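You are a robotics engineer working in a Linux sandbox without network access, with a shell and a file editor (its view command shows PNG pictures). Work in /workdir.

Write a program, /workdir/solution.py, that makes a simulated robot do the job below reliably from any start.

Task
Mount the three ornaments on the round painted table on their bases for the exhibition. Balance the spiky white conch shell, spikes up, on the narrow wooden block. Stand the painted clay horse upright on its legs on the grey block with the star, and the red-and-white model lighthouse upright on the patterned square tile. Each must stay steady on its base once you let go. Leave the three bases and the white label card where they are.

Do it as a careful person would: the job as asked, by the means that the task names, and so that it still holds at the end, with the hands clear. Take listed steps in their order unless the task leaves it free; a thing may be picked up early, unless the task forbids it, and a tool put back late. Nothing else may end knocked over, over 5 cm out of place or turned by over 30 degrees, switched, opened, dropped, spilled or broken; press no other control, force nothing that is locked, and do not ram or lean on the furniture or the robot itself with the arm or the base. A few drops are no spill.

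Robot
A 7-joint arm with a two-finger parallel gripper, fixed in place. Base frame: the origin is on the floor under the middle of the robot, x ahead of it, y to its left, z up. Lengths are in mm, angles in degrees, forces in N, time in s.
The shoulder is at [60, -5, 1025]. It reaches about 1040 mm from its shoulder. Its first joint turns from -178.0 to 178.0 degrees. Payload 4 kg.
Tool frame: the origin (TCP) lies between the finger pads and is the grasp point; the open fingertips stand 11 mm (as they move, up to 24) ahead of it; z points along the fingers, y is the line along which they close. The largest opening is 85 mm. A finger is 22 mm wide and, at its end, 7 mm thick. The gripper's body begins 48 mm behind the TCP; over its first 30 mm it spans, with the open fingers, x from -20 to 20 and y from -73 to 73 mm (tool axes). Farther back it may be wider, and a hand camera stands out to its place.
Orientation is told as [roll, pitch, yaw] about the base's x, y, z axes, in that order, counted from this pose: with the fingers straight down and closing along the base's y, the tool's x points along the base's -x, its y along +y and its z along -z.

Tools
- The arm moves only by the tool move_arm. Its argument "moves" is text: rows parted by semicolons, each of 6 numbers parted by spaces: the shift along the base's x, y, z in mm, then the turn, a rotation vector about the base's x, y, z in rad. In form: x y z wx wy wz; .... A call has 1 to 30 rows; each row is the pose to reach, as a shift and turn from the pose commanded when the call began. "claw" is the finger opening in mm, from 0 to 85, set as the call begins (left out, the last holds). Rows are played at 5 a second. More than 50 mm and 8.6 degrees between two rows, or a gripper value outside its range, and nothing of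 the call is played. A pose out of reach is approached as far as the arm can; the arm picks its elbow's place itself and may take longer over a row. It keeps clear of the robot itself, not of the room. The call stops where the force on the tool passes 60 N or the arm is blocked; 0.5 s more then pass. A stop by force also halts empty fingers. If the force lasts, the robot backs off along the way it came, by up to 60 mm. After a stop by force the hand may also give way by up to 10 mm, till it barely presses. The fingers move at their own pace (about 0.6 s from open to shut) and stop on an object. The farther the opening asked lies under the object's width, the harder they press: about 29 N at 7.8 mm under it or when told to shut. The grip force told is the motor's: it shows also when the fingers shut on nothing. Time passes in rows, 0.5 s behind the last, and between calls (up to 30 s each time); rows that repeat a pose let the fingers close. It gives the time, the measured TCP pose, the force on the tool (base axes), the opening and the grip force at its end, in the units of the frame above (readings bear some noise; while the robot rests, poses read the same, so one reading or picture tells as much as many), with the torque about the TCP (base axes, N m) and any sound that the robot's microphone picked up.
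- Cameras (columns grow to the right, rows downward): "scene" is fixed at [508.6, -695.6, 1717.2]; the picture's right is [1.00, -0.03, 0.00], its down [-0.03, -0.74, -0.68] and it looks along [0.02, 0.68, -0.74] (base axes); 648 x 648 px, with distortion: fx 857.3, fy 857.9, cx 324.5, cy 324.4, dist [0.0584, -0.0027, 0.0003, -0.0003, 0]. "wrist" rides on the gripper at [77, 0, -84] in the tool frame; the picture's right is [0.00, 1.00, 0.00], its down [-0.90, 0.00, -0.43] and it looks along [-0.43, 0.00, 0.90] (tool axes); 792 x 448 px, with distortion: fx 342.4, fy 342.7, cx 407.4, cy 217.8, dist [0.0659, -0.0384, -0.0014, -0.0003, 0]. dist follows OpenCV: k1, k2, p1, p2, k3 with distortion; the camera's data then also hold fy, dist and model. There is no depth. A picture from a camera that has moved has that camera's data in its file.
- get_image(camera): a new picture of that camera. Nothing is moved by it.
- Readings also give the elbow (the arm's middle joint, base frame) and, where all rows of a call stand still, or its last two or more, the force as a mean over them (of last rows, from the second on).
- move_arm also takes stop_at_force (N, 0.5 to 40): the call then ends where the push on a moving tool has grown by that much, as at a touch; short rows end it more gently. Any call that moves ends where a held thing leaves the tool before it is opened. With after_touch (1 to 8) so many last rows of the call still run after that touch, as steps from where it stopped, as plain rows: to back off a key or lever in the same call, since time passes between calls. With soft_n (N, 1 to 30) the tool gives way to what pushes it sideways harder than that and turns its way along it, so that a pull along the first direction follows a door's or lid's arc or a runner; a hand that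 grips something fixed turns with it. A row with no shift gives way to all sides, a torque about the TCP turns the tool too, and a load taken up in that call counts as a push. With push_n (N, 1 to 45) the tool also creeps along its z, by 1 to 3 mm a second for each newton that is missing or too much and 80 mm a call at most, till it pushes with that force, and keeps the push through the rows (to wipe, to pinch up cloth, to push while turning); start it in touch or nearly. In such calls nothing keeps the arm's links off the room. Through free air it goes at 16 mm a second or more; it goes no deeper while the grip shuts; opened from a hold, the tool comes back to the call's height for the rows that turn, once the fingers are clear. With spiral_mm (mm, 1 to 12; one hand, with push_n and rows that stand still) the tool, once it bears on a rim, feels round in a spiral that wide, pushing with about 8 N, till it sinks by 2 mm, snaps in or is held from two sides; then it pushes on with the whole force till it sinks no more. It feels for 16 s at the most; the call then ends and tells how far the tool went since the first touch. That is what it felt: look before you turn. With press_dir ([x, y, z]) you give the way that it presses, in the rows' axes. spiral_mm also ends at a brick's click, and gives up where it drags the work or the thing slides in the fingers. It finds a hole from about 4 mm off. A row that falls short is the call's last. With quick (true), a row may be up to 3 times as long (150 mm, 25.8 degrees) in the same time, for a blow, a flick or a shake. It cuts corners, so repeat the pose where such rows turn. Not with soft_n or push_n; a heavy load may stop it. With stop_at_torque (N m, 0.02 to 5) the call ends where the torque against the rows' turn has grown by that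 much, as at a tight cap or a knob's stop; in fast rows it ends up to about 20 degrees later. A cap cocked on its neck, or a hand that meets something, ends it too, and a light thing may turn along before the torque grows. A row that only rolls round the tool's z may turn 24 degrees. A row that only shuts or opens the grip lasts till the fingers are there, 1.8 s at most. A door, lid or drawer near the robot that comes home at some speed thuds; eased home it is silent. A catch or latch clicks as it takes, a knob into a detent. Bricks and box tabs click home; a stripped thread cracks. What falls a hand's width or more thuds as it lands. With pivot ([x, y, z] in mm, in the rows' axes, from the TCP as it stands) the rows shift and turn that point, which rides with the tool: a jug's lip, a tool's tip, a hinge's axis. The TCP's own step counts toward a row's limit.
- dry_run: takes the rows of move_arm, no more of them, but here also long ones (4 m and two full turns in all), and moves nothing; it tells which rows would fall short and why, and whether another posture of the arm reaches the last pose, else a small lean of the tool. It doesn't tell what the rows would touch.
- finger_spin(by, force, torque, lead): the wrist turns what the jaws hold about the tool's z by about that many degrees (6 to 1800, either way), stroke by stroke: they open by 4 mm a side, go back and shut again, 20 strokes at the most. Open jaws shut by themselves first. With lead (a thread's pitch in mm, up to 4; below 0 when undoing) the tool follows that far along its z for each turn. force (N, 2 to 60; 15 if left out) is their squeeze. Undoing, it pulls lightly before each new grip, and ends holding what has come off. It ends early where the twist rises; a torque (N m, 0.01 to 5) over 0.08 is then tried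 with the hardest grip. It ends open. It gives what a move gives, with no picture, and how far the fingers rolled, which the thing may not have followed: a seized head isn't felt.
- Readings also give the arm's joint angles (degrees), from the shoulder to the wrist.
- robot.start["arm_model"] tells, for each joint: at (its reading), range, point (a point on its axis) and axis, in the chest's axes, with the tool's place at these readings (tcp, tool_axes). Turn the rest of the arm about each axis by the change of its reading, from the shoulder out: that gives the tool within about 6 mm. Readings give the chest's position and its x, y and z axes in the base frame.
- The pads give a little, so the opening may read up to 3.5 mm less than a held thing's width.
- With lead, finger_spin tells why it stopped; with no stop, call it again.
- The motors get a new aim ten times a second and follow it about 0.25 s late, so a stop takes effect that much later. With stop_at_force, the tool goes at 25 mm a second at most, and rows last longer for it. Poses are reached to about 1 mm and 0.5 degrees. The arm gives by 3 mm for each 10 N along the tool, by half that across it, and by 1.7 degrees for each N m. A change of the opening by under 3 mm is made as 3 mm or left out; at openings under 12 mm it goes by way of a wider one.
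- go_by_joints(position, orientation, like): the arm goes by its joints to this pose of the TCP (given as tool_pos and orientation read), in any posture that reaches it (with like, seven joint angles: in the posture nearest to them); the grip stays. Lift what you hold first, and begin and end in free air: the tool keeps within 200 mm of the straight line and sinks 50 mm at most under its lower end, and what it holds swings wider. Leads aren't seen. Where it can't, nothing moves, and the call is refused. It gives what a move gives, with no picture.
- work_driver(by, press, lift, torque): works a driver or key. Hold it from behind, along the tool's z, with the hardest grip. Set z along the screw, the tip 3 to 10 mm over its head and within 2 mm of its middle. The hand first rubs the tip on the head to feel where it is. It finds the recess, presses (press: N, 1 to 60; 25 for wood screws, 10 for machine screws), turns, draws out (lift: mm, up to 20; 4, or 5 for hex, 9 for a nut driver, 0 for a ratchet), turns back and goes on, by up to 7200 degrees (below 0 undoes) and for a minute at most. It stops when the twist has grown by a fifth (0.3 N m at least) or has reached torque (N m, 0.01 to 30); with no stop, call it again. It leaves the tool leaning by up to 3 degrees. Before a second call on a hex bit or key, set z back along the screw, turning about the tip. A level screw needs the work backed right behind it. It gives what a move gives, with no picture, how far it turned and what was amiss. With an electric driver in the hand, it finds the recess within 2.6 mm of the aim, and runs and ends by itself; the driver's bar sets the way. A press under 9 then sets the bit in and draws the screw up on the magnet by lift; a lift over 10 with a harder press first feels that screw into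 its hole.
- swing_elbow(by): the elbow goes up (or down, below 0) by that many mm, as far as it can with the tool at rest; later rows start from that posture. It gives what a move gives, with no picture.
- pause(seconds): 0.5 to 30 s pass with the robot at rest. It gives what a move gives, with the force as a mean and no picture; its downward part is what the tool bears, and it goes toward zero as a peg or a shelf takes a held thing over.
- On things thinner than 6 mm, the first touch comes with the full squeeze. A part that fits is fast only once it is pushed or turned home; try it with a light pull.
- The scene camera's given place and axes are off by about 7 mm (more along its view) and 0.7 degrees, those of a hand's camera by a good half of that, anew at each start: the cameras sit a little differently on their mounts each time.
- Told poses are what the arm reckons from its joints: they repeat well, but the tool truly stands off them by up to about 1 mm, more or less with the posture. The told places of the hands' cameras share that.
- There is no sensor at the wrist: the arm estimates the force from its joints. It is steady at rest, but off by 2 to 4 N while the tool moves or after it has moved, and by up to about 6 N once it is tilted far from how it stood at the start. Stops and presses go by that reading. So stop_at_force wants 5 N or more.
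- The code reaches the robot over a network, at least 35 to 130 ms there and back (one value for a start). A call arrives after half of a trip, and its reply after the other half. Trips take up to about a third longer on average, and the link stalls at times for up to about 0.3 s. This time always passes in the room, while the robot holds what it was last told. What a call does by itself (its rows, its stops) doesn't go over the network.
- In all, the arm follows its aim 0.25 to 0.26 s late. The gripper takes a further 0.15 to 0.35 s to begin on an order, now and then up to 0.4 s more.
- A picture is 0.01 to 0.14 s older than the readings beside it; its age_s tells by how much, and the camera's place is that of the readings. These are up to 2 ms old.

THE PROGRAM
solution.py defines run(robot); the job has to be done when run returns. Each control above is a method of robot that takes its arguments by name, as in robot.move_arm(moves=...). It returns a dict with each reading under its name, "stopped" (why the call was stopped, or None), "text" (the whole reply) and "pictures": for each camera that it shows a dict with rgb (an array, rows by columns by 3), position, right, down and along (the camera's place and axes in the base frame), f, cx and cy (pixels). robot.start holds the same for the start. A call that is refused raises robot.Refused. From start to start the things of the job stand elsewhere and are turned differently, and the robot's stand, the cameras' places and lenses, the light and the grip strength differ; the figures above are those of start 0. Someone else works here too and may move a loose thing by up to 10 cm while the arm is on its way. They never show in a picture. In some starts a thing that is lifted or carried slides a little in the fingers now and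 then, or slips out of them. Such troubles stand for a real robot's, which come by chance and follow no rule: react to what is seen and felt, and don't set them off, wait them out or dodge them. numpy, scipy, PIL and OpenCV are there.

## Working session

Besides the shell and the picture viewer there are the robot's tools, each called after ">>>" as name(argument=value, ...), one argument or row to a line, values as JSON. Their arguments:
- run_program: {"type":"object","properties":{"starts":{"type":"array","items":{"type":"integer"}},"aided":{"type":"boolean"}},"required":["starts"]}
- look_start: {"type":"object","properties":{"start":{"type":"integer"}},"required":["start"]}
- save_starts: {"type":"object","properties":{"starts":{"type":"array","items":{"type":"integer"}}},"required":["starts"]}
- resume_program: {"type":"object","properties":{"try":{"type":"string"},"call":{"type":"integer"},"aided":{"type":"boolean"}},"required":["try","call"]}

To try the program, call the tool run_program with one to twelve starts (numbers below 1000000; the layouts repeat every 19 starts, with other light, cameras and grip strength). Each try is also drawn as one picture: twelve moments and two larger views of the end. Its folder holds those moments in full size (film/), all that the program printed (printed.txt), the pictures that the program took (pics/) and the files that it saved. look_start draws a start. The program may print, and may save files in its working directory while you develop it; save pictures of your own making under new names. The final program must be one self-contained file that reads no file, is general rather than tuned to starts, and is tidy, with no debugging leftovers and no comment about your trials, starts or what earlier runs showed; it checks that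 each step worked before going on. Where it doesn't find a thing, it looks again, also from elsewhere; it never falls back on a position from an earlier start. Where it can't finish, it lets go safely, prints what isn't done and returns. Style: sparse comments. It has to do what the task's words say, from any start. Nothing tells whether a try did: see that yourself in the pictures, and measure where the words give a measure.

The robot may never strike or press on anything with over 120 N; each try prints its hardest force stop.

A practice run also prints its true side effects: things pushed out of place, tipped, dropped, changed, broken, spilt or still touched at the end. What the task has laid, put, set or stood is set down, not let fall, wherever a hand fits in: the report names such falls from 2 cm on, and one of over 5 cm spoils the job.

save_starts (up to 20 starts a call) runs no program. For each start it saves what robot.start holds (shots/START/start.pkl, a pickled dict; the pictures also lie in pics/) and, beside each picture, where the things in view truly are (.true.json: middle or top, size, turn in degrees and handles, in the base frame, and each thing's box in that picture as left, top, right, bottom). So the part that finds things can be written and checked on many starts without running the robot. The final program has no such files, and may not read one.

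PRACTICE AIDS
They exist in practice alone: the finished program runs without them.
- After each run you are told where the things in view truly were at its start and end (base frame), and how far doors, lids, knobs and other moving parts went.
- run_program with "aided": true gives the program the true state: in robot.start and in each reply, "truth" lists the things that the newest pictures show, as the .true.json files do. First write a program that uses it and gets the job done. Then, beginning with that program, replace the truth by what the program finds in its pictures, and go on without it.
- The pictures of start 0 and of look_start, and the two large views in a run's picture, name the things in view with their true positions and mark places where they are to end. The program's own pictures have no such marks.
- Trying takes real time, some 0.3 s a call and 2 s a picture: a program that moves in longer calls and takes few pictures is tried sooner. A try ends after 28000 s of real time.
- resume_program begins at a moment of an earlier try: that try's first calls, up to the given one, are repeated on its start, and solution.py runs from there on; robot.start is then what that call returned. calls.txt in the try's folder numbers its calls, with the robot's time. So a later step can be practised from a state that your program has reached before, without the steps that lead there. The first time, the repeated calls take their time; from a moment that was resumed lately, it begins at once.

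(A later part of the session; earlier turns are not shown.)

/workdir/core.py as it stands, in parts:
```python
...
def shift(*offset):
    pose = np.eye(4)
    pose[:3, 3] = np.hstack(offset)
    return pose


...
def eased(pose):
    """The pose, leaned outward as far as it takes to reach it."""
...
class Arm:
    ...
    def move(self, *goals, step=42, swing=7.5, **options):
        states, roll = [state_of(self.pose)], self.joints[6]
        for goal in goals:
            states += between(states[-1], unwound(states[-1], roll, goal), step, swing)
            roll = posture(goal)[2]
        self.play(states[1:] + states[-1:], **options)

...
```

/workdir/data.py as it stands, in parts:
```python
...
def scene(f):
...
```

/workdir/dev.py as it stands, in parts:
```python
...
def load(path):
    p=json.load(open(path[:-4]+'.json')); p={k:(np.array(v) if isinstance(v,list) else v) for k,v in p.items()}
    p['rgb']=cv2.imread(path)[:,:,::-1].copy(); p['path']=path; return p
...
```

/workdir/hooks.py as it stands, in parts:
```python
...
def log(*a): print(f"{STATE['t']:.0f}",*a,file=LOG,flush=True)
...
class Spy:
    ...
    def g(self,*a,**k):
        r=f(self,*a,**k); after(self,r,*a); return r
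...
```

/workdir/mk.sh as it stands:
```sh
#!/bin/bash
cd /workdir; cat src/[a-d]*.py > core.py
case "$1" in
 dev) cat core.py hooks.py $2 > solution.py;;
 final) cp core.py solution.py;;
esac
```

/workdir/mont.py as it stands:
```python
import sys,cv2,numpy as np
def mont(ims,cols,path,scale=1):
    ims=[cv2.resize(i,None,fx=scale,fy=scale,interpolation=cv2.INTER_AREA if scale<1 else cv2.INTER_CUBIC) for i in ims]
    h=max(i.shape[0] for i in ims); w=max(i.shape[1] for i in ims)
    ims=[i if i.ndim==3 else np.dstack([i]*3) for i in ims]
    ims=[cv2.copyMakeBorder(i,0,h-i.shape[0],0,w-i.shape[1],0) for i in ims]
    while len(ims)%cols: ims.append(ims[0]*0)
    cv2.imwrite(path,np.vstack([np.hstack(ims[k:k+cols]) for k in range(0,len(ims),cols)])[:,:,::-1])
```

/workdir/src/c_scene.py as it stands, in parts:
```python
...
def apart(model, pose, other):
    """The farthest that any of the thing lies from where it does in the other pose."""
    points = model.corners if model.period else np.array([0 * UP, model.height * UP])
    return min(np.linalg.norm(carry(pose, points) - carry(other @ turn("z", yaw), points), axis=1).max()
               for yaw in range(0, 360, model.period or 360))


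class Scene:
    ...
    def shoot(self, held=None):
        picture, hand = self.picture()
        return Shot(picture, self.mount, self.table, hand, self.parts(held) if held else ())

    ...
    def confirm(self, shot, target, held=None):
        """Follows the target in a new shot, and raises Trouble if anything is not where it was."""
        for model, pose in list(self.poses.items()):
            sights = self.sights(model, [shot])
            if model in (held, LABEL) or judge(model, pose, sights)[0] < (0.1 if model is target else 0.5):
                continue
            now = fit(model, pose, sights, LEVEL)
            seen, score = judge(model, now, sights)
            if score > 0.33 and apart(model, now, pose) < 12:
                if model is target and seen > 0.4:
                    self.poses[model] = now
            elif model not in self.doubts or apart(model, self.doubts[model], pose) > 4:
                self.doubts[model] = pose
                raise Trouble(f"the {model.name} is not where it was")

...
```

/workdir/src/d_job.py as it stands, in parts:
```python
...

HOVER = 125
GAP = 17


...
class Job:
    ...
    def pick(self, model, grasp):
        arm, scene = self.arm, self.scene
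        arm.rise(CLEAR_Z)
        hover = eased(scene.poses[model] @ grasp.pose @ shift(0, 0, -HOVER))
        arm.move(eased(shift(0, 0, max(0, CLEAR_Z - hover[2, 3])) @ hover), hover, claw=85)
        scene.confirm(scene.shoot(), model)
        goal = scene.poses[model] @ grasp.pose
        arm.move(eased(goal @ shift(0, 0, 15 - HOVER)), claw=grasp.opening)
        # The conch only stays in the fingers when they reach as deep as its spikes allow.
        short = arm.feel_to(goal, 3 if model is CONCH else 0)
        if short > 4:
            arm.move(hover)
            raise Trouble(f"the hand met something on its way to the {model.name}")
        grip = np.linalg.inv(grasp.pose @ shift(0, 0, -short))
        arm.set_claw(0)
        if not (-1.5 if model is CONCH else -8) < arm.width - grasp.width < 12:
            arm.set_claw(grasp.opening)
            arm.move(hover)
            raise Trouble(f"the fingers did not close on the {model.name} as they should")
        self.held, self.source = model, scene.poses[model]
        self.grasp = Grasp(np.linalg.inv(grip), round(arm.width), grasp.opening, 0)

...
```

```bash
cd /workdir; cut -c1-210 runs/010_start2/log.txt | awk '/ S /{n++; if(n<=7||(n>14&&n<=21)) next} {print}' | grep -v "^[0-9]*  \.[0-9]* {} " | head -70
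```

```text
12 mount [ 1.3 -1.1  3.5] [ 0.1 -0.3  0.3] [686.  58. 705.]
12 S lighthouse [546.5  63.6   0.    7.7   0. ] [4.55, 0.59] true [547.0, 64.0] 0.0 -24.0 0
12 S clay horse [524.8 175.4  -0.1  73.5   0. ] [3.76, 0.63] true [529.0, 183.0] 0.0 74.0 0
12 S conch shell [ 587.1  -60.4   -0.  -179.9    0. ] [4.89, 0.59] true [585.0, -60.0] 0.0 180.0 0
12 S grey block [754.8  60.2  -0.   97.3   0. ] [4.97, 0.69] true [754.0, 60.0] 0.0 -173.0 0
12 S wooden block [770.8 -59.8  -0.    0.2   0. ] [3.97, 0.94] true [770.0, -60.0] 0.0 -90.0 0
12 S tile [725.1 197.5   0.   12.9   0. ] [5.0, 0.69] true [725.0, 197.0] 0.0 -77.0 0
12 S label card [840.6 120.7  -0.   70.2   0. ] [4.11, 0.61] true [840.0, 120.0] 0.0 -110.0 0
28  .11 {'claw': 85} [585.8, -60.7, 887.2] [0.2, 0.0, -179.8] F [-0.6, 1.7, 0.7] w 85.2 0.1 J [-13  39 -11  82   8  60   0] 
28 C light 0.97 0.60 2.0 | clay  0.68 0.71 0.7 | conch 1.00 0.69 1.0
28 T conch shell [586.9 -60.9   0.  179.7   0. ] true [585.0, -60.0] 0.0 180.0 0
29  .13 {'claw': 85} [585.4, -60.7, 871.8] [-0.1, -0.2, 179.7] F [1.1, 1.8, -0.3] w 85.2 0.0 J [-13  40 -11  83   8  58   0] 
34  .14 {'stop_at_force': 5.5} [585.5, -60.2, 788.1] [0.2, 0.1, 179.7] F [0.4, 0.1, -0.2] w 85.2 0.1 J [-12  47  -9  88   9  46  -1] stopped in row 20: the force on the tool changed by as much as was ask
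35  .15 {'stop_at_force': 5.5} [585.4, -61.3, 787.0] [0.0, 0.3, 179.8] F [1.5, 1.2, -0.1] w 85.2 0.1 J [-12  47  -9  88   9  46  -1] stopped in row 4: the force on the tool changed by as much as was aske
35 short 25.0
36 TROUBLE the hand met something on its way to the conch shell
61  .28 {'claw': 85} [632.5, -29.1, 886.7] [0.3, -0.1, -177.6] F [0.2, 1.0, 0.1] w 85.2 0.1 J [-15  46 -24  71  19  67  -8] 
61 C light 0.54 0.64 3.7 | clay  0.89 0.70 0.8 | conch 1.00 0.69 1.0 | grey  0.16 0.89 0.3 | woode 0.26 0.98 0.3 | tile 0.52 0.58 1.0
61 T conch shell [ 633.5  -29.7    0.  -178.6    0. ] true [631.0, -29.0] 0.0 -178.0 0
63  .30 {'claw': 85} [630.9, -29.7, 872.1] [0.0, 0.3, -178.7] F [-0.6, 0.3, 0.4] w 85.2 0.0 J [-15  46 -24  73  19  64  -9] 
67  .31 {'stop_at_force': 5.5} [632.3, -30.1, 779.4] [0.0, -0.2, -178.6] F [0.5, 0.7, -0.1] w 85.2 0.0 J [-15  54 -22  77  22  54 -11] 
70  .32 {'stop_at_force': 5.5} [632.4, -29.1, 761.7] [0.0, 0.0, -178.6] F [0.3, 0.7, 3.5] w 85.2 0.1 J [-14  55 -21  77  23  51 -12] 
70 short -0.3
71  .33 {'claw': 0} [632.9, -29.5, 761.9] [0.2, 0.2, -178.7] F [0.5, -0.4, 4.9] w 76.0 40.5 J [-14  55 -21  78  23  51 -12] 
73 H conch shell d [-0.4  0.6  0.2] [ 1.1 -0.2 -0.1] [0.93, 0.55] [ 633.   -28.9   14.4 -178.6    1.1] true [631.0, -29.0] 14.0 -178.0 0
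73 C clay  0.08 0.78 0.5 | woode 0.18 0.93 0.6
76 H conch shell d [-0.6  0.6 -0.2] [ 1.1  0.1 -0.1] [0.93, 0.57] [ 771.3  -60.3   40.3 -179.5    1.2] true [769.0, -61.0] 40.0 -179.0 0
76 C grey  0.97 0.83 2.1 | woode 0.12 0.94 0.7 | tile 0.34 0.98 1.6 | label 0.51 0.34 2.1
76 T wooden block [770.5 -59.9  -0.    0.1   0. ] true [770.0, -60.0] 0.0 -90.0 0
80  .38 {'stop_at_force': 5.5} [770.5, -59.4, 786.0] [0.0, 0.4, 179.9] F [0.5, 2.0, 0.3] w 76.0 40.8 J [ -9  74 -20  27  19  80   0] stopped in row 10: the force on the tool changed by as much as was ask
80 short 0.3
81  .39 {'claw': 85} [770.4, -59.4, 785.9] [0.0, 0.4, 179.9] F [0.7, 1.9, 0.0] w 85.2 0.0 J [ -9  74 -20  27  19  80   0] 
86  .42 {'claw': 85} [769.6, -59.8, 910.8] [0.4, 5.3, 179.8] F [0.7, 1.5, -0.2] w 85.2 0.1 J [ -9  62 -20  30  18  84  -1] 
86 C light 0.59 0.65 7.2 | conch 1.00 0.62 1.1 | grey  1.00 0.83 1.4 | woode 0.11 0.90 0.2 | tile 1.00 0.84 1.0 | label 1.00 0.44 0.9
86 T conch shell [771.4 -59.5  24.  179.7   0. ] true [769.0, -59.0] 24.0 -180.0 0
90  .44 {'claw': 85} [523.5, 165.8, 892.2] [-0.1, -0.3, 73.7] F [0.1, 0.6, -0.9] w 85.2 0.1 J [  21   33    2   91   -2   56 -124] 
90 C light 0.69 0.65 0.9 | clay  1.00 0.55 0.8 | grey  0.89 0.68 3.0 | tile 0.98 0.77 2.1 | label 0.72 0.60 2.4
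90 T clay horse [524.9 174.6  -0.1  74.2   0. ] true [529.0, 183.0] 0.0 74.0 0
91  .46 {'claw': 64} [523.3, 165.1, 876.8] [0.3, 0.2, 74.3] F [1.1, 0.8, 0.0] w 64.4 0.1 J [  21   35    2   91   -1   54 -124] 
96  .47 {'stop_at_force': 5.5} [523.9, 164.9, 779.8] [-0.4, 0.0, 74.3] F [-0.1, 1.2, -0.2] w 64.4 0.1 J [  20   43    2   97   -1   40 -124] 
98  .48 {'stop_at_force': 5.5} [523.0, 165.4, 766.7] [0.1, -0.2, 73.8] F [0.0, 0.4, -0.5] w 64.4 0.1 J [  20   45    1   97   -2   38 -124] 
98 short -0.3
99  .49 {'claw': 0} [522.8, 165.0, 767.1] [0.1, -0.2, 73.8] F [-0.2, 0.1, -0.6] w 38.0 40.9 J [  20   45    1   97   -2   38 -124] 
101 H clay horse d [ 0.   0.5 -1.7] [ 0.2  0.4 -0.2] [0.71, 0.56] [524.1 174.8  18.8  74.    0.3] true [528.0, 184.0] 17.0 74.0 0
101 C light 0.42 0.32 2.1 | tile 0.85 0.47 1.5
107 H clay horse d [-0.5  0.3  0.9] [0.1 4.  0. ] [0.76, 0.67] [754.9  63.2  29.8  97.1   4.2] true [753.0, 73.0] 24.0 97.0 5
107 C light 0.27 0.41 4.1 | conch 0.14 0.63 9.6 | grey  0.22 0.65 1.4 | tile 0.13 0.45 1.1 | label 0.47 0.29 1.9
107 T grey block [754.7  59.8  -0.   97.2   0. ] true [754.0, 60.0] 0.0 -173.0 0
110  .55 {'stop_at_force': 5.5} [756.4, 51.9, 786.5] [0.1, -4.2, 97.7] F [0.9, 0.7, -1.0] w 38.0 40.9 J [  1  70  -6  34   1  77 -85] stopped in row 12: the force on the tool changed by as much as was ask
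110 short 2.3
112  .56 {'claw': 64} [756.4, 51.8, 786.4] [0.1, -4.2, 97.7] F [1.0, 0.8, -1.2] w 64.0 0.0 J [  1  70  -6  34   1  77 -85] 
117  .59 {'claw': 85} [757.5, 43.0, 910.9] [-4.0, -3.9, 97.5] F [0.2, 0.6, -0.2] w 85.2 0.1 J [  0  60  -5  32   0  84 -85] 
117 C light 0.86 0.58 3.8 | clay  1.00 0.58 1.3 | conch 0.27 0.77 4.2 | grey  0.34 0.54 1.1 | woode 0.06 0.82 0.5 | tile 0.64 0.69 0.5 | label 1.00 0.45 2.6
117 T clay horse [755.4  62.3  16.4  98.1   0. ] true [754.0, 72.0] 16.0 98.0 0
121  .61 {'claw': 85} [546.6, 64.2, 927.9] [0.3, 0.1, -164.9] F [0.6, 0.5, 0.1] w 85.2 0.0 J [-10  34 -28  87  17  63  -7] 
121 C light 1.00 0.75 0.4
121 T lighthouse [547.   63.6   0.   15.2   0. ] true [547.0, 64.0] 0.0 -24.0 0
122  .63 {'claw': 66} [547.4, 63.4, 912.7] [-0.1, -0.2, -165.0] F [0.3, 1.5, -0.6] w 66.0 0.0 J [-10  35 -28  88  18  62  -7] 
127  .64 {'stop_at_force': 5.5} [546.9, 63.2, 815.9] [-0.1, -0.2, -164.5] F [0.5, 0.7, -0.5] w 66.0 0.1 J [ -8  43 -25  94  22  48 -11] 
129  .65 {'stop_at_force': 5.5} [547.2, 63.8, 803.3] [0.2, 0.4, -164.8] F [-0.5, 0.1, 0.3] w 66.0 0.0 J [ -7  44 -24  96  23  45 -12] 
129 short 0.3
131  .66 {'claw': 0} [547.1, 63.7, 803.4] [0.2, 0.4, -164.8] F [-0.6, 0.1, 0.3] w 40.0 40.6 J [ -7  44 -24  96  23  45 -12] 
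133 H lighthouse d [-1.2  0.5  0.8] [ 0.2 -0.2  0.2] [0.93, 0.68] [546.   63.2  16.   15.    0.2] true [547.0, 64.0] 17.0 -24.0 0
133 C 
138 H lighthouse d [-1.3  0.6  0.9] [ 0.  -0.3 -0.3] [0.93, 0.66] [723.3 196.5  23.7  28.2   0.5] true [725.0, 198.0] 24.0 -12.0 1
138 C clay  0.99 0.50 2.0 | conch 0.06 0.64 9.4 | grey  0.50 0.52 1.1 | woode 0.09 0.31 8.5 | tile 0.38 0.72 1.1 | label 0.96 0.79 1.1
138 T tile [725.1 197.3   0.   12.8   0. ] true [725.0, 197.0] 0.0 -77.0 0
140  .71 {'stop_at_force': 5.5} [725.6, 197.0, 811.7] [0.2, 0.1, -152.7] F [0.3, 0.3, 0.5] w 40.0 40.9 J [ 10  69 -24  35  23  79   3] stopped in row 10: the force on the tool changed by as much as was ask
140 short 0.4
142  .72 {'claw': 66} [725.6, 197.0, 811.6] [0.2, 0.1, -152.7] F [0.4, 0.4, 0.4] w 65.7 0.0 J [ 10  69 -24  35  23  79   3] 
```

```bash
cd /workdir; ls runs/010_start2/film; grep -v "^[0-9]*  \.[0-9]* {} " runs/010_start3/log.txt | cut -c1-180 | sed -n '16,24p'; grep "S conch" runs/010_start3/log.txt; python -c "
from data import *
S=pickle.load(open('runs/008_start13/shots.pkl','rb'))
for s in S: print(s['tag'],s['pos'],[t['centre'] for t in s['truth'] if t['name']=='conch shell'])
"; tail -1 runs/010_start2/log.txt
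```

```text
00_0s.png
01_28s.png
02_41s.png
03_48s.png
04_67s.png
05_79s.png
06_91s.png
07_106s.png
08_121s.png
09_129s.png
10_145s.png
11_162s.png
29  .11 {'claw': 85} [484.9, -11.0, 886.4] [0.1, 0.0, 179.8] F [1.8, -0.7, 0.6] w 85.1 0.0 J [ 12  27  19 105 -11  50  12] 
29 C light 1.00 0.69 2.1 | conch 1.00 0.66 0.9 | tile 0.09 0.79 1.1
29 T conch shell [487.  -10.6   0.  179.4   0. ] true [485.0, -10.0] 0.0 180.0 0
30  .13 {'claw': 85} [485.8, -10.9, 872.2] [0.1, 0.0, 179.3] F [2.8, -0.9, 0.3] w 85.1 0.1 J [ 12  28  19 106 -12  48  12] 
34  .14 {'stop_at_force': 5.5} [486.0, -9.4, 805.6] [-0.2, 0.2, 179.4] F [1.7, 0.1, -1.3] w 85.1 0.2 J [ 10  35  16 110 -16  37  16] stopped in row 17: the force on the tool change
36  .15 {'stop_at_force': 5.5} [485.3, -10.9, 805.9] [0.0, -0.2, 179.5] F [0.9, 0.7, -0.3] w 85.1 0.1 J [ 10  36  16 109 -16  38  16] stopped in row 3: the force on the tool change
36 short 43.9
37 TROUBLE the hand met something on its way to the conch shell
54 S lighthouse [499.9 144.8   0.    0.8   0. ] [4.99, 0.63] true [500.0, 145.0] 0.0 131.0 0
13 S conch shell [486.6 -10.9   0.  179.9   0. ] [4.77, 0.57] true [485.0, -10.0] 0.0 180.0 0
13 S conch shell [486.5 -10.9   0.  179.8   0. ] [4.79, 0.57] true [485.0, -10.0] 0.0 180.0 0
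54 S conch shell [526.6  31.8   0.  180.    0. ] [5.0, 0.61] true [525.0, 33.0] 0.0 -180.0 0
162 S conch shell [ 670.5  -12.5   24.  -179.6    0. ] [3.58, 0.64] true [669.0, -12.0] 24.0 -180.0 0
survey [525.6, 38.1, 980.1] [[535.0, -160.0, 757.0]]
survey [673.9, 60.4, 980.0] [[535.0, -160.0, 757.0]]
survey [683.6, -42.7, 979.8] [[535.0, -160.0, 757.0]]
survey [612.8, -130.4, 980.3] [[535.0, -160.0, 757.0]]
conch shell [535.0, -159.2, 875.4] [[595.0, -214.0, 757.0]]
clay horse [482.9, 101.4, 874.4] [[608.0, -226.0, 757.0]]
small model lighthouse [524.1, -77.9, 874.7] [[608.0, -226.0, 757.0]]
162 end 269
```

View /workdir/runs/010_start2/film.png

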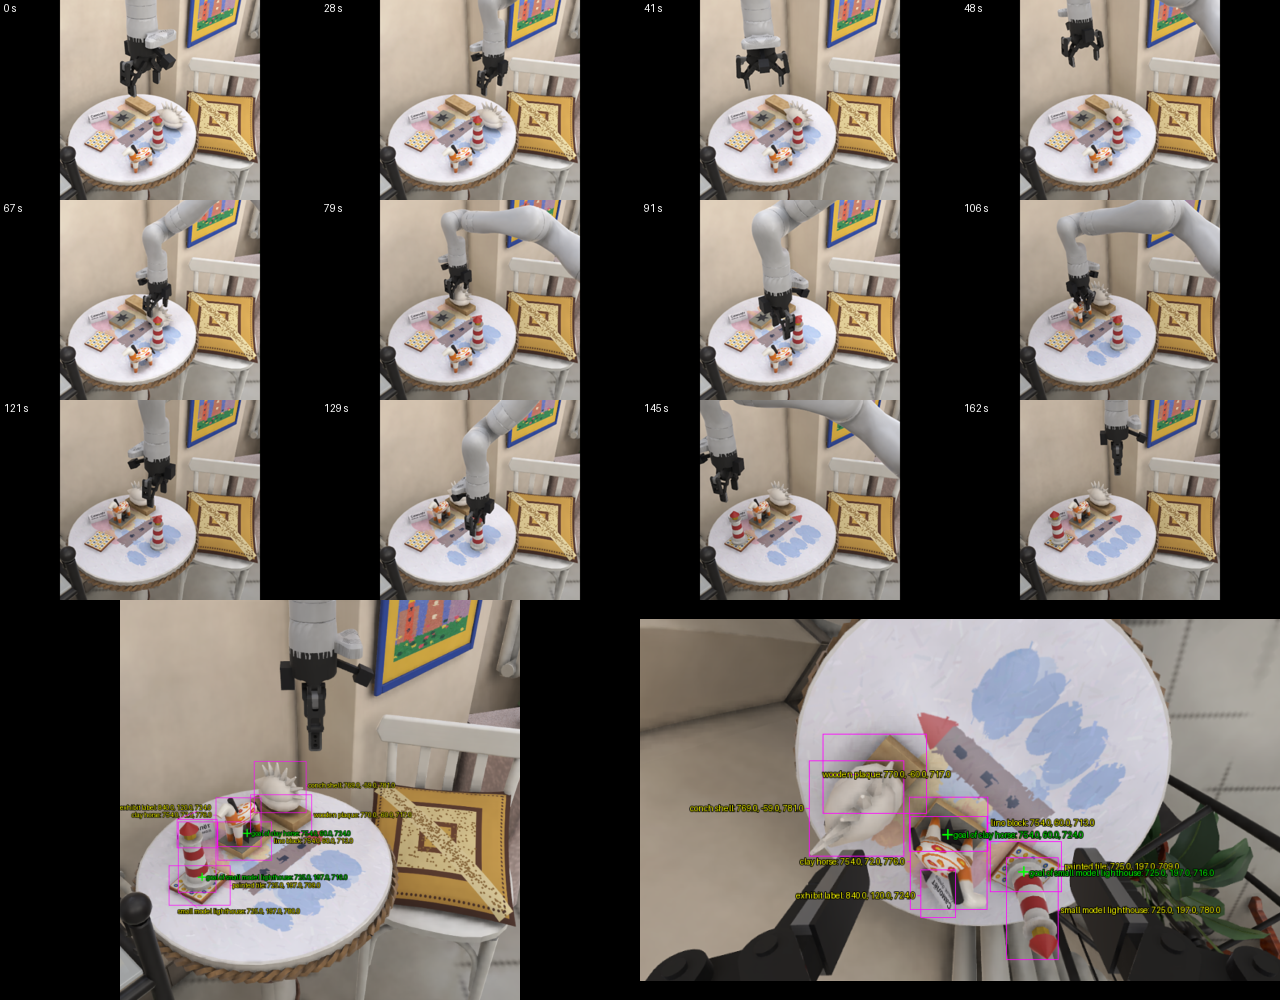

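```bash
cd /workdir; python - <<'E'
s=open('src/d_job.py').read()
s=s.replace('''        scene.confirm(scene.shoot(), model)
        goal = scene.poses[model] @ grasp.pose
        arm.move(eased(goal @ shift(0, 0, 15 - HOVER)), claw=grasp.opening)
''','''        scene.confirm(scene.shoot(), model)
        arm.move(eased(scene.poses[model] @ grasp.pose @ shift(0, 0, -NEAR)), step=10, claw=grasp.opening)
        scene.confirm(scene.shoot(), model)
        goal = scene.poses[model] @ grasp.pose
''')
s=s.replace("HOVER = 125\n","HOVER = 125\nNEAR = 75\n")
open('src/d_job.py','w').write(s)
s=open('src/c_scene.py').read()
s=s.replace("if score > 0.33 and apart(model, now, pose) < 12:","if score > (0.36 if model is target and seen > 0.4 else 0.25) and apart(model, now, pose) < 12:")
open('src/c_scene.py','w').write(s)
E
./mk.sh dev; cat > rep.sh <<'E'
#!/bin/bash
for d in runs/$1_start*; do echo "== $d $(tail -1 $d/log.txt)"; grep -E "TROUBLE|MISSING|reach|hear|sound|left the" $d/log.txt | cut -c1-200; grep " H " $d/log.txt | python3 -c "
import sys,re
for l in sys.stdin:
    v=[float(x) for g in re.findall(r'\[([^\]]*)\]',l)[:3] for x in g.replace(',',' ').split()]
    if max(map(abs,v[:3]))>3 or max(map(abs,v[3:6]))>3 or v[7]<.4: print('  ',' '.join(l.split()))
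"; grep " short " $d/log.txt | awk '{printf "%s ",$3} END{print ""}'; done
E
chmod +x rep.sh
```

```text
(no output)
```

>>> run_program(
  starts=[38,39,42,45,47,49,51,52,53,54,56,3],
  aided=true,
)

```text
start 38: the program ran to its end; ended at 178 s after 98 calls; force stops 0; side effects: none; picture: runs/011_start38/film.png
truly, at the start (base frame, mm): clay horse middle [610.0, 199.0, 760.0], turned -168.0 degrees; lino block middle [626.0, 46.0, 713.0], turned -157.0 degrees; small model lighthouse middle [511.0, 40.0, 772.0], turned 135.0 degrees; painted tile middle [752.0, 136.0, 709.0], turned -97.0 degrees; conch shell middle [585.0, -60.0, 757.0], turned 180.0 degrees; wooden plaque middle [789.0, -13.0, 717.0], turned 48.0 degrees; decorated bottle middle [530.0, 570.0, 1087.0], turned -140.0 degrees
truly, at the end (base frame, mm): clay horse middle [621.0, 59.0, 776.0], turned 113.0 degrees; lino block middle [626.0, 46.0, 713.0], turned -157.0 degrees; small model lighthouse middle [753.0, 138.0, 780.0], turned 144.0 degrees; painted tile middle [752.0, 136.0, 709.0], turned -97.0 degrees; conch shell middle [788.0, -11.0, 781.0], turned 139.0 degrees; wooden plaque middle [789.0, -13.0, 717.0], turned 48.0 degrees; exhibit label middle [840.0, 120.0, 724.0], turned -110.0 degrees
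Looking again: the conch shell is not where it was.
Looking again: the conch shell was not seen.
All three ornaments stand on their bases.

start 39: the program ran to its end; ended at 194 s after 103 calls; force stops 0; side effects: none; picture: runs/011_start39/film.png
truly, at the start (base frame, mm): clay horse middle [422.0, 239.0, 760.0], turned 119.0 degrees; lino block middle [577.0, 156.0, 713.0], turned -153.0 degrees; small model lighthouse middle [454.0, 131.0, 772.0], turned -150.0 degrees; painted tile middle [606.0, 316.0, 709.0], turned -110.0 degrees; conch shell middle [485.0, 40.0, 757.0], turned 180.0 degrees; wooden plaque middle [670.0, 40.0, 717.0], turned -90.0 degrees; decorated bottle middle [430.0, 670.0, 1087.0], turned -140.0 degrees
truly, at the end (base frame, mm): clay horse middle [572.0, 166.0, 776.0], turned 117.0 degrees; lino block middle [577.0, 156.0, 713.0], turned -153.0 degrees; small model lighthouse middle [606.0, 317.0, 780.0], turned -134.0 degrees; painted tile middle [606.0, 316.0, 709.0], turned -110.0 degrees; conch shell middle [670.0, 40.0, 781.0], turned 180.0 degrees; wooden plaque middle [670.0, 40.0, 717.0], turned -90.0 degrees; exhibit label middle [740.0, 220.0, 724.0], turned -110.0 degrees; near radiator valve middle [875.0, 364.0, 1036.0], turned to 0.0 degrees (shut 0.0, open 180.0)
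truly, parts that move: near radiator valve turns from 0 (shut) to 180 (open) degrees: 0 at the start, 0 to 0 on the way, 0 at the end
Looking again: the lighthouse did not touch down where it should.
All three ornaments stand on their bases.

start 42: the program ran to its end; ended at 194 s after 103 calls; force stops 0; side effects: none; picture: runs/011_start42/film.png
truly, at the start (base frame, mm): clay horse middle [544.0, 231.0, 760.0], turned 10.0 degrees; lino block middle [629.0, 93.0, 713.0], turned -62.0 degrees; small model lighthouse middle [484.0, 137.0, 772.0], turned -162.0 degrees; painted tile middle [665.0, 246.0, 709.0], turned 81.0 degrees; conch shell middle [535.0, -10.0, 757.0], turned -180.0 degrees; wooden plaque middle [720.0, -10.0, 717.0], turned -90.0 degrees; exhibit label middle [790.0, 170.0, 724.0], turned -110.0 degrees
truly, at the end (base frame, mm): clay horse middle [638.0, 98.0, 776.0], turned 28.0 degrees; lino block middle [629.0, 93.0, 713.0], turned -62.0 degrees; small model lighthouse middle [667.0, 248.0, 780.0], turned -159.0 degrees; painted tile middle [665.0, 246.0, 709.0], turned 81.0 degrees; conch shell middle [720.0, -10.0, 781.0], turned -179.0 degrees; wooden plaque middle [720.0, -10.0, 717.0], turned -90.0 degrees; exhibit label middle [790.0, 170.0, 724.0], turned -110.0 degrees
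Looking again: the conch shell is not where it was.
All three ornaments stand on their bases.

start 45: the program ran to its end; ended at 132 s after 71 calls; force stops 0; side effects: none; picture: runs/011_start45/film.png
truly, at the start (base frame, mm): clay horse middle [605.0, 278.0, 760.0], turned 174.0 degrees; lino block middle [754.0, 150.0, 713.0], turned -167.0 degrees; small model lighthouse middle [559.0, 187.0, 772.0], turned 178.0 degrees; painted tile middle [726.0, 319.0, 709.0], turned 120.0 degrees; conch shell middle [527.0, 88.0, 757.0], turned 174.0 degrees; wooden plaque middle [770.0, 40.0, 717.0], turned -90.0 degrees; decorated bottle middle [530.0, 670.0, 1087.0], turned -140.0 degrees
truly, at the end (base frame, mm): clay horse middle [753.0, 162.0, 776.0], turned 103.0 degrees; lino block middle [754.0, 150.0, 713.0], turned -167.0 degrees; small model lighthouse middle [726.0, 319.0, 780.0], turned -173.0 degrees; painted tile middle [726.0, 319.0, 709.0], turned 120.0 degrees; conch shell middle [770.0, 41.0, 781.0], turned -180.0 degrees; wooden plaque middle [770.0, 40.0, 717.0], turned -90.0 degrees; exhibit label middle [840.0, 220.0, 724.0], turned -110.0 degrees
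All three ornaments stand on their bases.

start 47: the program ran to its end; ended at 182 s after 102 calls; force stops 0; side effects: none; picture: runs/011_start47/film.png
truly, at the start (base frame, mm): clay horse middle [577.0, 250.0, 760.0], turned -180.0 degrees; lino block middle [624.0, 149.0, 713.0], turned -154.0 degrees; small model lighthouse middle [520.0, 130.0, 772.0], turned 180.0 degrees; painted tile middle [776.0, 289.0, 709.0], turned 115.0 degrees; conch shell middle [597.0, 23.0, 757.0], turned -179.0 degrees; wooden plaque middle [770.0, -10.0, 717.0], turned -90.0 degrees
truly, at the end (base frame, mm): clay horse middle [617.0, 162.0, 776.0], turned 116.0 degrees; lino block middle [624.0, 149.0, 713.0], turned -154.0 degrees; small model lighthouse middle [775.0, 290.0, 780.0], turned -174.0 degrees; painted tile middle [776.0, 289.0, 709.0], turned 115.0 degrees; conch shell middle [771.0, -11.0, 781.0], turned -180.0 degrees; wooden plaque middle [770.0, -10.0, 717.0], turned -90.0 degrees; exhibit label middle [840.0, 170.0, 724.0], turned -110.0 degrees
Looking again: the conch shell is not where it was.
All three ornaments stand on their bases.

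start 49: the program ran to its end; ended at 137 s after 74 calls; force stops 0; side effects: none; picture: runs/011_start49/film.png
truly, at the start (base frame, mm): clay horse middle [733.0, 339.0, 760.0], turned 98.0 degrees; lino block middle [582.0, 210.0, 713.0], turned 113.0 degrees; small model lighthouse middle [524.0, 312.0, 772.0], turned 12.0 degrees; painted tile middle [650.0, 337.0, 709.0], turned -179.0 degrees; conch shell middle [595.0, 61.0, 757.0], turned -2.0 degrees; wooden plaque middle [786.0, 96.0, 717.0], turned -83.0 degrees; exhibit label middle [790.0, 220.0, 724.0], turned -110.0 degrees
truly, at the end (base frame, mm): clay horse middle [592.0, 213.0, 776.0], turned 22.0 degrees; lino block middle [582.0, 210.0, 713.0], turned 113.0 degrees; small model lighthouse middle [652.0, 338.0, 780.0], turned 14.0 degrees; painted tile middle [650.0, 337.0, 709.0], turned -179.0 degrees; conch shell middle [775.0, 86.0, 781.0], turned 2.0 degrees; wooden plaque middle [786.0, 95.0, 717.0], turned -83.0 degrees; exhibit label middle [790.0, 220.0, 724.0], turned -110.0 degrees; near radiator valve middle [925.0, 364.0, 1036.0], turned to 0.0 degrees (shut 0.0, open 180.0)
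truly, parts that move: near radiator valve turns from 0 (shut) to 180 (open) degrees: 0 at the start, 0 to 0 on the way, 0 at the end
Looking again: the conch shell slipped out of the fingers.
All three ornaments stand on their bases.

start 51: the program ran to its end; ended at 242 s after 140 calls; force stops 0; side effects: none; picture: runs/011_start51/film.png
truly, at the start (base frame, mm): clay horse middle [483.0, 101.0, 760.0], turned 19.0 degrees; lino block middle [696.0, -19.0, 713.0], turned -73.0 degrees; small model lighthouse middle [524.0, -77.0, 772.0], turned -5.0 degrees; painted tile middle [712.0, 134.0, 709.0], turned -108.0 degrees; conch shell middle [535.0, -160.0, 757.0], turned 180.0 degrees; wooden plaque middle [720.0, -160.0, 717.0], turned -90.0 degrees; patchwork cushion middle [478.0, -487.0, 541.0]
truly, at the end (base frame, mm): clay horse middle [705.0, -15.0, 776.0], turned 17.0 degrees; lino block middle [696.0, -19.0, 713.0], turned -73.0 degrees; small model lighthouse middle [714.0, 136.0, 780.0], turned 34.0 degrees; painted tile middle [712.0, 134.0, 709.0], turned -108.0 degrees; conch shell middle [719.0, -160.0, 781.0], turned -180.0 degrees; wooden plaque middle [720.0, -160.0, 717.0], turned -90.0 degrees; exhibit label middle [790.0, 20.0, 724.0], turned -110.0 degrees
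Looking again: the conch shell slipped out of the fingers.
Looking again: the lighthouse slipped out of the fingers.
Looking again: the grey block was not seen.
All three ornaments stand on their bases.

start 52: the program ran to its end; ended at 155 s after 81 calls; force stops 0; side effects: none; picture: runs/011_start52/film.png
truly, at the start (base frame, mm): clay horse middle [503.0, 181.0, 760.0], turned 145.0 degrees; lino block middle [640.0, 90.0, 713.0], turned -32.0 degrees; small model lighthouse middle [485.0, 88.0, 772.0], turned 80.0 degrees; painted tile middle [640.0, 220.0, 709.0], turned 180.0 degrees; conch shell middle [488.0, -23.0, 757.0], turned 166.0 degrees; wooden plaque middle [751.0, -22.0, 717.0], turned -95.0 degrees; decorated bottle middle [430.0, 570.0, 1087.0], turned -140.0 degrees
truly, at the end (base frame, mm): clay horse middle [633.0, 107.0, 776.0], turned 58.0 degrees; lino block middle [640.0, 90.0, 713.0], turned -32.0 degrees; small model lighthouse middle [642.0, 219.0, 780.0], turned 90.0 degrees; painted tile middle [640.0, 220.0, 709.0], turned 180.0 degrees; conch shell middle [751.0, -23.0, 781.0], turned 175.0 degrees; wooden plaque middle [751.0, -22.0, 717.0], turned -95.0 degrees; exhibit label middle [740.0, 120.0, 724.0], turned -110.0 degrees
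truly, parts that move: near radiator valve turns from 0 (shut) to 180 (open) degrees: 0 at the start, 0 to 0 on the way, 0 at the end
Looking again: the clay horse is not where it was.
All three ornaments stand on their bases.

start 53: the program ran to its end; ended at 163 s after 87 calls; force stops 0; side effects: none; picture: runs/011_start53/film.png
truly, at the start (base frame, mm): clay horse middle [364.0, 96.0, 760.0], turned 115.0 degrees; lino block middle [461.0, 231.0, 713.0], turned -100.0 degrees; small model lighthouse middle [454.0, 111.0, 772.0], turned -70.0 degrees; painted tile middle [631.0, 284.0, 709.0], turned 155.0 degrees; conch shell middle [435.0, -10.0, 757.0], turned 180.0 degrees; wooden plaque middle [671.0, 31.0, 717.0], turned -126.0 degrees; decorated bottle middle [380.0, 620.0, 1087.0], turned -140.0 degrees; exhibit label middle [690.0, 170.0, 724.0], turned -110.0 degrees
truly, at the end (base frame, mm): clay horse middle [447.0, 233.0, 776.0], turned 170.0 degrees; lino block middle [461.0, 231.0, 713.0], turned -100.0 degrees; small model lighthouse middle [632.0, 284.0, 780.0], turned -47.0 degrees; painted tile middle [631.0, 284.0, 709.0], turned 155.0 degrees; conch shell middle [671.0, 29.0, 781.0], turned 144.0 degrees; wooden plaque middle [671.0, 31.0, 717.0], turned -126.0 degrees; exhibit label middle [690.0, 170.0, 724.0], turned -110.0 degrees
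All three ornaments stand on their bases.

start 54: the program ran to its end; ended at 187 s after 104 calls; force stops 0; side effects: none; picture: runs/011_start54/film.png
truly, at the start (base frame, mm): clay horse middle [580.0, 172.0, 760.0], turned -98.0 degrees; lino block middle [772.0, 71.0, 713.0], turned 10.0 degrees; small model lighthouse middle [664.0, 79.0, 772.0], turned 10.0 degrees; painted tile middle [764.0, 212.0, 709.0], turned 97.0 degrees; conch shell middle [635.0, -10.0, 757.0], turned 180.0 degrees; wooden plaque middle [897.0, 43.0, 717.0], turned -42.0 degrees
truly, at the end (base frame, mm): clay horse middle [774.0, 58.0, 776.0], turned -80.0 degrees; lino block middle [772.0, 71.0, 713.0], turned 10.0 degrees; small model lighthouse middle [766.0, 214.0, 780.0], turned 22.0 degrees; painted tile middle [764.0, 212.0, 709.0], turned 97.0 degrees; conch shell middle [898.0, 39.0, 781.0], turned -163.0 degrees; wooden plaque middle [897.0, 43.0, 717.0], turned -42.0 degrees; exhibit label middle [890.0, 170.0, 724.0], turned -110.0 degrees
truly, parts that move: near radiator valve turns from 0 (shut) to 180 (open) degrees: 0 at the start, 0 to 0 on the way, 0 at the end
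Looking again: the conch shell is not where it was.
All three ornaments stand on their bases.

start 56: the program ran to its end; ended at 301 s after 165 calls; force stops 0; side effects: none; picture: runs/011_start56/film.png
truly, at the start (base frame, mm): clay horse middle [565.0, 240.0, 760.0], turned 45.0 degrees; lino block middle [696.0, 103.0, 713.0], turned -71.0 degrees; small model lighthouse middle [554.0, 139.0, 772.0], turned -25.0 degrees; painted tile middle [695.0, 268.0, 709.0], turned 6.0 degrees; conch shell middle [585.0, -10.0, 757.0], turned 180.0 degrees; wooden plaque middle [831.0, 40.0, 717.0], turned -32.0 degrees; exhibit label middle [840.0, 170.0, 724.0], turned -110.0 degrees
truly, at the end (base frame, mm): clay horse middle [708.0, 107.0, 776.0], turned 19.0 degrees; lino block middle [696.0, 103.0, 713.0], turned -71.0 degrees; small model lighthouse middle [696.0, 269.0, 780.0], turned -23.0 degrees; painted tile middle [695.0, 268.0, 709.0], turned 6.0 degrees; conch shell middle [838.0, 40.0, 781.0], turned -116.0 degrees; wooden plaque middle [837.0, 37.0, 717.0], turned -27.0 degrees; exhibit label middle [840.0, 170.0, 724.0], turned -110.0 degrees; near radiator valve middle [975.0, 314.0, 1036.0], turned to 0.0 degrees (shut 0.0, open 180.0); decorated bottle middle [530.0, 620.0, 1087.0], turned -140.0 degrees
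truly, parts that move: near radiator valve turns from 0 (shut) to 180 (open) degrees: 0 at the start, 0 to 0 on the way, 0 at the end
Looking again: the conch shell is not where it was.
Looking again: the conch shell slipped out of the fingers.
Looking again: the conch shell slipped out of the fingers.
Looking again: the conch shell is not where it was.
Looking again: the conch shell slipped out of the fingers.
All three ornaments stand on their bases.

start 3: the program ran to its end; ended at 216 s after 116 calls; force stops 0; side effects: none; picture: runs/011_start3/film.png
truly, at the start (base frame, mm): clay horse middle [487.0, 283.0, 760.0], turned 64.0 degrees; lino block middle [627.0, 143.0, 713.0], turned -82.0 degrees; small model lighthouse middle [500.0, 145.0, 772.0], turned 131.0 degrees; painted tile middle [611.0, 255.0, 709.0], turned 41.0 degrees; conch shell middle [485.0, -10.0, 757.0], turned 180.0 degrees; wooden plaque middle [670.0, -10.0, 717.0], turned -90.0 degrees; decorated bottle middle [430.0, 620.0, 1087.0], turned -140.0 degrees; near radiator valve middle [875.0, 314.0, 1036.0], turned to 0.0 degrees (shut 0.0, open 180.0); exhibit label middle [740.0, 170.0, 724.0], turned -110.0 degrees
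truly, at the end (base frame, mm): clay horse middle [638.0, 144.0, 776.0], turned 8.0 degrees; lino block middle [627.0, 143.0, 713.0], turned -82.0 degrees; small model lighthouse middle [612.0, 255.0, 780.0], turned 146.0 degrees; painted tile middle [611.0, 255.0, 709.0], turned 41.0 degrees; conch shell middle [670.0, -11.0, 781.0], turned -179.0 degrees; wooden plaque middle [670.0, -10.0, 717.0], turned -90.0 degrees; exhibit label middle [740.0, 170.0, 724.0], turned -110.0 degrees; near radiator valve middle [875.0, 314.0, 1036.0], turned to 0.0 degrees (shut 0.0, open 180.0)
truly, parts that move: near radiator valve turns from 0 (shut) to 180 (open) degrees: 0 at the start, 0 to 0 on the way, 0 at the end
Looking again: the conch shell was not seen.
Looking again: the conch shell slipped out of the fingers.
Looking again: the conch shell is not where it was.
All three ornaments stand on their bases.
```

```bash
cd /workdir; cp core.py core_v1.py; ./rep.sh 011 | cut -c1-170
```

```text
== runs/011_start3 216 end 433
13 S conch shell MISSING true [485.0, -10.0] 0.0 180.0 0
13 S conch shell MISSING true [485.0, -10.0] 0.0 180.0 0
13 TROUBLE the conch shell was not seen
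66  .30 {} [526.1, -11.5, 790.6] [-0.2, -0.1, 179.7] F [0.7, -0.6, 1.0] w 47.7 21.3 J [ 10  41  17 102 -18  40  17] stopped in row 5: the held thing left the tool; the co
66 TROUBLE the conch shell slipped out of the fingers
67  .31 {} [525.9, -11.4, 828.8] [-0.2, 0.0, 179.7] F [1.7, -0.8, -1.9] w 16.6 2.9 J [ 11  37  19 100 -16  45  16] stopped in row 2: the held thing left the tool; the com
68  .32 {} [524.7, 19.0, 848.7] [-0.1, 0.0, -161.9] F [1.9, -2.2, -1.5] w 0.0 12.6 J [ 12  34  14  99 -11  48  26] stopped in row 3: the held thing left the tool; the com
90 TROUBLE the conch shell is not where it was
   190 H lighthouse d [0.3 0.4 4.2] [-0. -0.8 -0.1] [0.92, 0.74] [610.4 253.5 19.5 26.2 1. ] true [612.0, 255.0] 18.0 145.0 0
-1.4 -1.4 0.7 0.1 -0.4 0.3 1.4 
== runs/011_start38 178 end 355
33 TROUBLE the conch shell is not where it was
51 S conch shell MISSING true [645.0, -83.0] 0.0 179.0 0
51 TROUBLE the conch shell was not seen
   120 H clay horse d [-0.1 0.8 -0.9] [ 0.1 3.7 -0.1] [0.78, 0.7] [624.1 47. 31.9 112.9 3.7] true [621.0, 57.0] 29.0 113.0 2
   151 H lighthouse d [-1.4 0.9 7.7] [-0.3 -0.3 0.2] [0.93, 0.63] [748. 133.5 16.8 8.1 0.7] true [750.0, 136.0] 18.0 143.0 0
-1.2 2.3 0.1 2.1 -0.0 -0.8 
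== runs/011_start39 194 end 377
111 TROUBLE the lighthouse did not touch down where it should
121 TROUBLE the lighthouse did not touch down where it should
   70 H clay horse d [-0. 0.1 0.2] [ 0.6 0.6 -0.9] [0.93, 0.34] [426.1 232.5 16.9 121.1 0.8] true [422.0, 240.0] 17.0 120.0 0
   106 H lighthouse d [-6.8 0.6 9. ] [ 0.1 2.9 -1.9] [0.98, 0.71] [604.6 314.6 14.7 26.9 3. ] true [606.0, 317.0] 25.0 -135.0 0
-1.3 -1.3 -0.9 -0.5 -0.5 -7.0 -7.2 -7.5 0.3 0.2 
== runs/011_start42 194 end 394
32 TROUBLE the conch shell is not where it was
   138 H clay horse d [ 0.5 0.3 -0.1] [-0.4 0.7 0.7] [0.94, 0.38] [632. 93.8 33.4 27.4 0.9] true [639.0, 97.0] 34.0 28.0 1
   162 H lighthouse d [-4.9 0.2 6.3] [-0.1 1.7 0.4] [0.97, 0.72] [704.9 157.6 8.6 1.2 1.7] true [708.0, 158.0] 16.0 -165.0 0
0.3 0.0 -1.8 -1.6 0.5 -0.9 1.4 -5.7 
== runs/011_start45 132 end 266
-1.5 0.5 -0.2 0.1 0.4 0.1 
== runs/011_start47 182 end 378
30 TROUBLE the conch shell is not where it was
   123 H clay horse d [ 0.8 -0.3 -3.1] [-0.3 0.5 0. ] [0.66, 0.71] [587.8 250. 20.1 180. 0.1] true [577.0, 250.0] 17.0 180.0 0
   127 H clay horse d [-1.2 0.6 3.6] [0.3 7.2 0. ] [0.69, 0.8] [622.8 152.6 26.7 116. 7.3] true [618.0, 161.0] 19.0 116.0 6
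   156 H lighthouse d [ 3. 0. -4.] [ 0.1 -0.5 -1. ] [0.87, 0.68] [777.2 289.8 29. 10.5 0.6] true [777.0, 291.0] 24.0 -174.0 0
-0.2 0.4 -1.1 0.8 0.2 4.3 0.2 4.9 
== runs/011_start49 136 end 288
45  .20 {} [778.6, 94.2, 804.4] [0.0, 8.0, -173.3] F [0.6, -0.7, 2.9] w 60.0 19.4 J [ 7 65  0 42  1 65 -1] stopped in row 16: the held thing left the tool; the commanded 
45 TROUBLE the conch shell slipped out of the fingers
46  .21 {} [778.8, 94.9, 849.9] [0.1, 8.0, -173.2] F [0.0, 0.7, 1.5] w 9.5 0.3 J [ 7 63  0 39  1 71 -1] stopped in row 3: the held thing left the tool; the commanded pose
   79 H clay horse d [ 0.3 -1.8 1.2] [-4.4 -1.9 -1.8] [0.91, 0.43] [736. 331.3 13.6 101.5 5.1] true [734.0, 339.0] 8.0 100.0 9
-1.2 0.4 -0.7 -1.1 -1.9 
== runs/011_start51 242 end 492
71  .36 {} [685.1, -160.7, 805.3] [0.4, -0.7, -179.6] F [0.5, -0.2, -0.6] w 57.2 37.8 J [-26  63 -33  54  31  71  -1] stopped in row 13: the held thing left the tool; the
71 TROUBLE the conch shell slipped out of the fingers
72  .37 {} [684.7, -161.5, 853.1] [0.5, -0.6, -179.7] F [-0.6, -0.3, 1.7] w 2.5 24.5 J [-26  60 -33  51  30  76   0] stopped in row 3: the held thing left the tool; the c
74  .38 {} [663.8, -122.4, 877.8] [0.4, -0.5, -156.2] F [0.3, -0.7, -2.3] w 0.0 31.2 J [-27  55 -38  59  32  75  17] stopped in row 4: the held thing left the tool; the c
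161  .92 {} [670.4, 92.9, 827.7] [0.0, -0.4, -171.5] F [0.4, -0.4, -2.6] w 0.0 23.1 J [ -6  58 -34  62  31  69 -18] stopped in row 13: the held thing left the tool; the c
161 TROUBLE the lighthouse slipped out of the fingers
178 S grey block MISSING true [696.0, -19.0] 0.0 -73.0 0
178 TROUBLE the grey block was not seen
   129 H clay horse d [0.3 0.5 0.4] [0.4 0.2 0.3] [0.94, 0.35] [476.1 95.3 17. 18.2 0.4] true [484.0, 100.0] 17.0 19.0 0
   135 H clay horse d [-2.5 0.8 16.6] [1.8 1.5 0. ] [0.99, 0.49] [696.2 -19.6 15.5 16.5 2.4] true [703.0, -16.0] 16.0 16.0 2
-0.0 0.5 -1.4 -1.5 1.1 0.3 -0.4 0.1 -1.1 -4.3 
== runs/011_start52 154 end 317
89 TROUBLE the clay horse is not where it was
   72 H clay horse d [ 0. -0. 0.] [-0. -0. 0.] [0.68, 0.17] [509.6 177.8 16.8 144.3 0.1] true [503.0, 181.0] 12.0 144.0 15
   78 H clay horse d [ 0. -0. -0.] [-0. 0. 0.] [0.68, 0.21] [641.3 91.7 33.8 58.4 0.2] true [645.0, 99.0] 29.0 58.0 14
-1.3 -0.0 -0.3 4.1 -0.0 0.1 
== runs/011_start53 163 end 334
   102 H clay horse d [ 0. 0.7 -3.9] [-0.3 1.1 0.2] [0.79, 0.75] [367. 86.2 20. 114.8 1. ] true [363.0, 96.0] 18.0 115.0 0
-1.3 0.0 0.3 0.5 0.3 2.8 -0.2 0.1 
== runs/011_start54 187 end 372
59 TROUBLE the conch shell is not where it was
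   43 H lighthouse d [-6.2 0.5 6.3] [ 0.1 2.5 -0.3] [0.96, 0.76] [685. 158.1 9.2 -1.3 2.3] true [687.0, 160.0] 16.0 14.0 1
   126 H clay horse d [-0.5 -0.3 -3.4] [-6.4 1.1 0.4] [0.7, 0.68] [584.7 179.5 19.3 -99. 6.4] true [580.0, 172.0] 16.0 -99.0 8
0.6 -4.9 -0.4 3.4 -0.1 3.1 -0.3 -4.1 
== runs/011_start56 300 end 587
32 TROUBLE the conch shell is not where it was
74  .35 {} [707.9, -3.6, 795.8] [-5.0, 7.1, -158.5] F [-0.6, -1.9, 4.0] w 40.7 37.1 J [-12  58 -19  63  10  57  19] stopped in row 9: the held thing left the tool; the co
74 TROUBLE the conch shell slipped out of the fingers
75  .36 {} [706.6, -3.7, 842.0] [-4.8, 6.9, -158.4] F [0.1, -1.2, -0.3] w 0.0 31.2 J [-12  55 -19  61  10  62  19] stopped in row 3: the held thing left the tool; the com
112  .55 {} [681.2, -7.3, 779.0] [-0.5, 0.1, -164.9] F [-1.9, 0.3, 2.6] w 61.2 33.0 J [-11  60 -23  64  22  61   3] stopped in row 4: the held thing left the tool; the co
112 TROUBLE the conch shell slipped out of the fingers
114  .56 {} [681.8, -8.7, 827.6] [-0.3, 0.3, -165.0] F [-1.1, -1.3, 3.8] w 4.3 35.9 J [-11  56 -24  62  21  66   4] stopped in row 3: the held thing left the tool; the co
115  .57 {} [664.5, 17.4, 850.5] [0.0, 0.5, -142.7] F [-0.2, -0.5, -0.5] w 0.0 32.0 J [-12  53 -29  66  25  66  21] stopped in row 4: the held thing left the tool; the co
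136 TROUBLE the conch shell is not where it was
178  .92 {} [749.1, 7.2, 815.6] [-2.1, 14.4, -132.8] F [-1.0, -2.1, 6.7] w 21.1 38.5 J [-21  66 -45  54  32  63  36] stopped in row 8: the held thing left the tool; the c
178 TROUBLE the conch shell slipped out of the fingers
179  .93 {} [747.9, 7.5, 863.8] [-2.3, 14.3, -132.8] F [-1.6, -1.6, 0.3] w 0.0 30.9 J [-20  63 -45  51  30  68  36] stopped in row 3: the held thing left the tool; the co
-1.4 -1.3 -1.1 -1.2 1.5 0.2 -0.1 -0.2 0.1 
```

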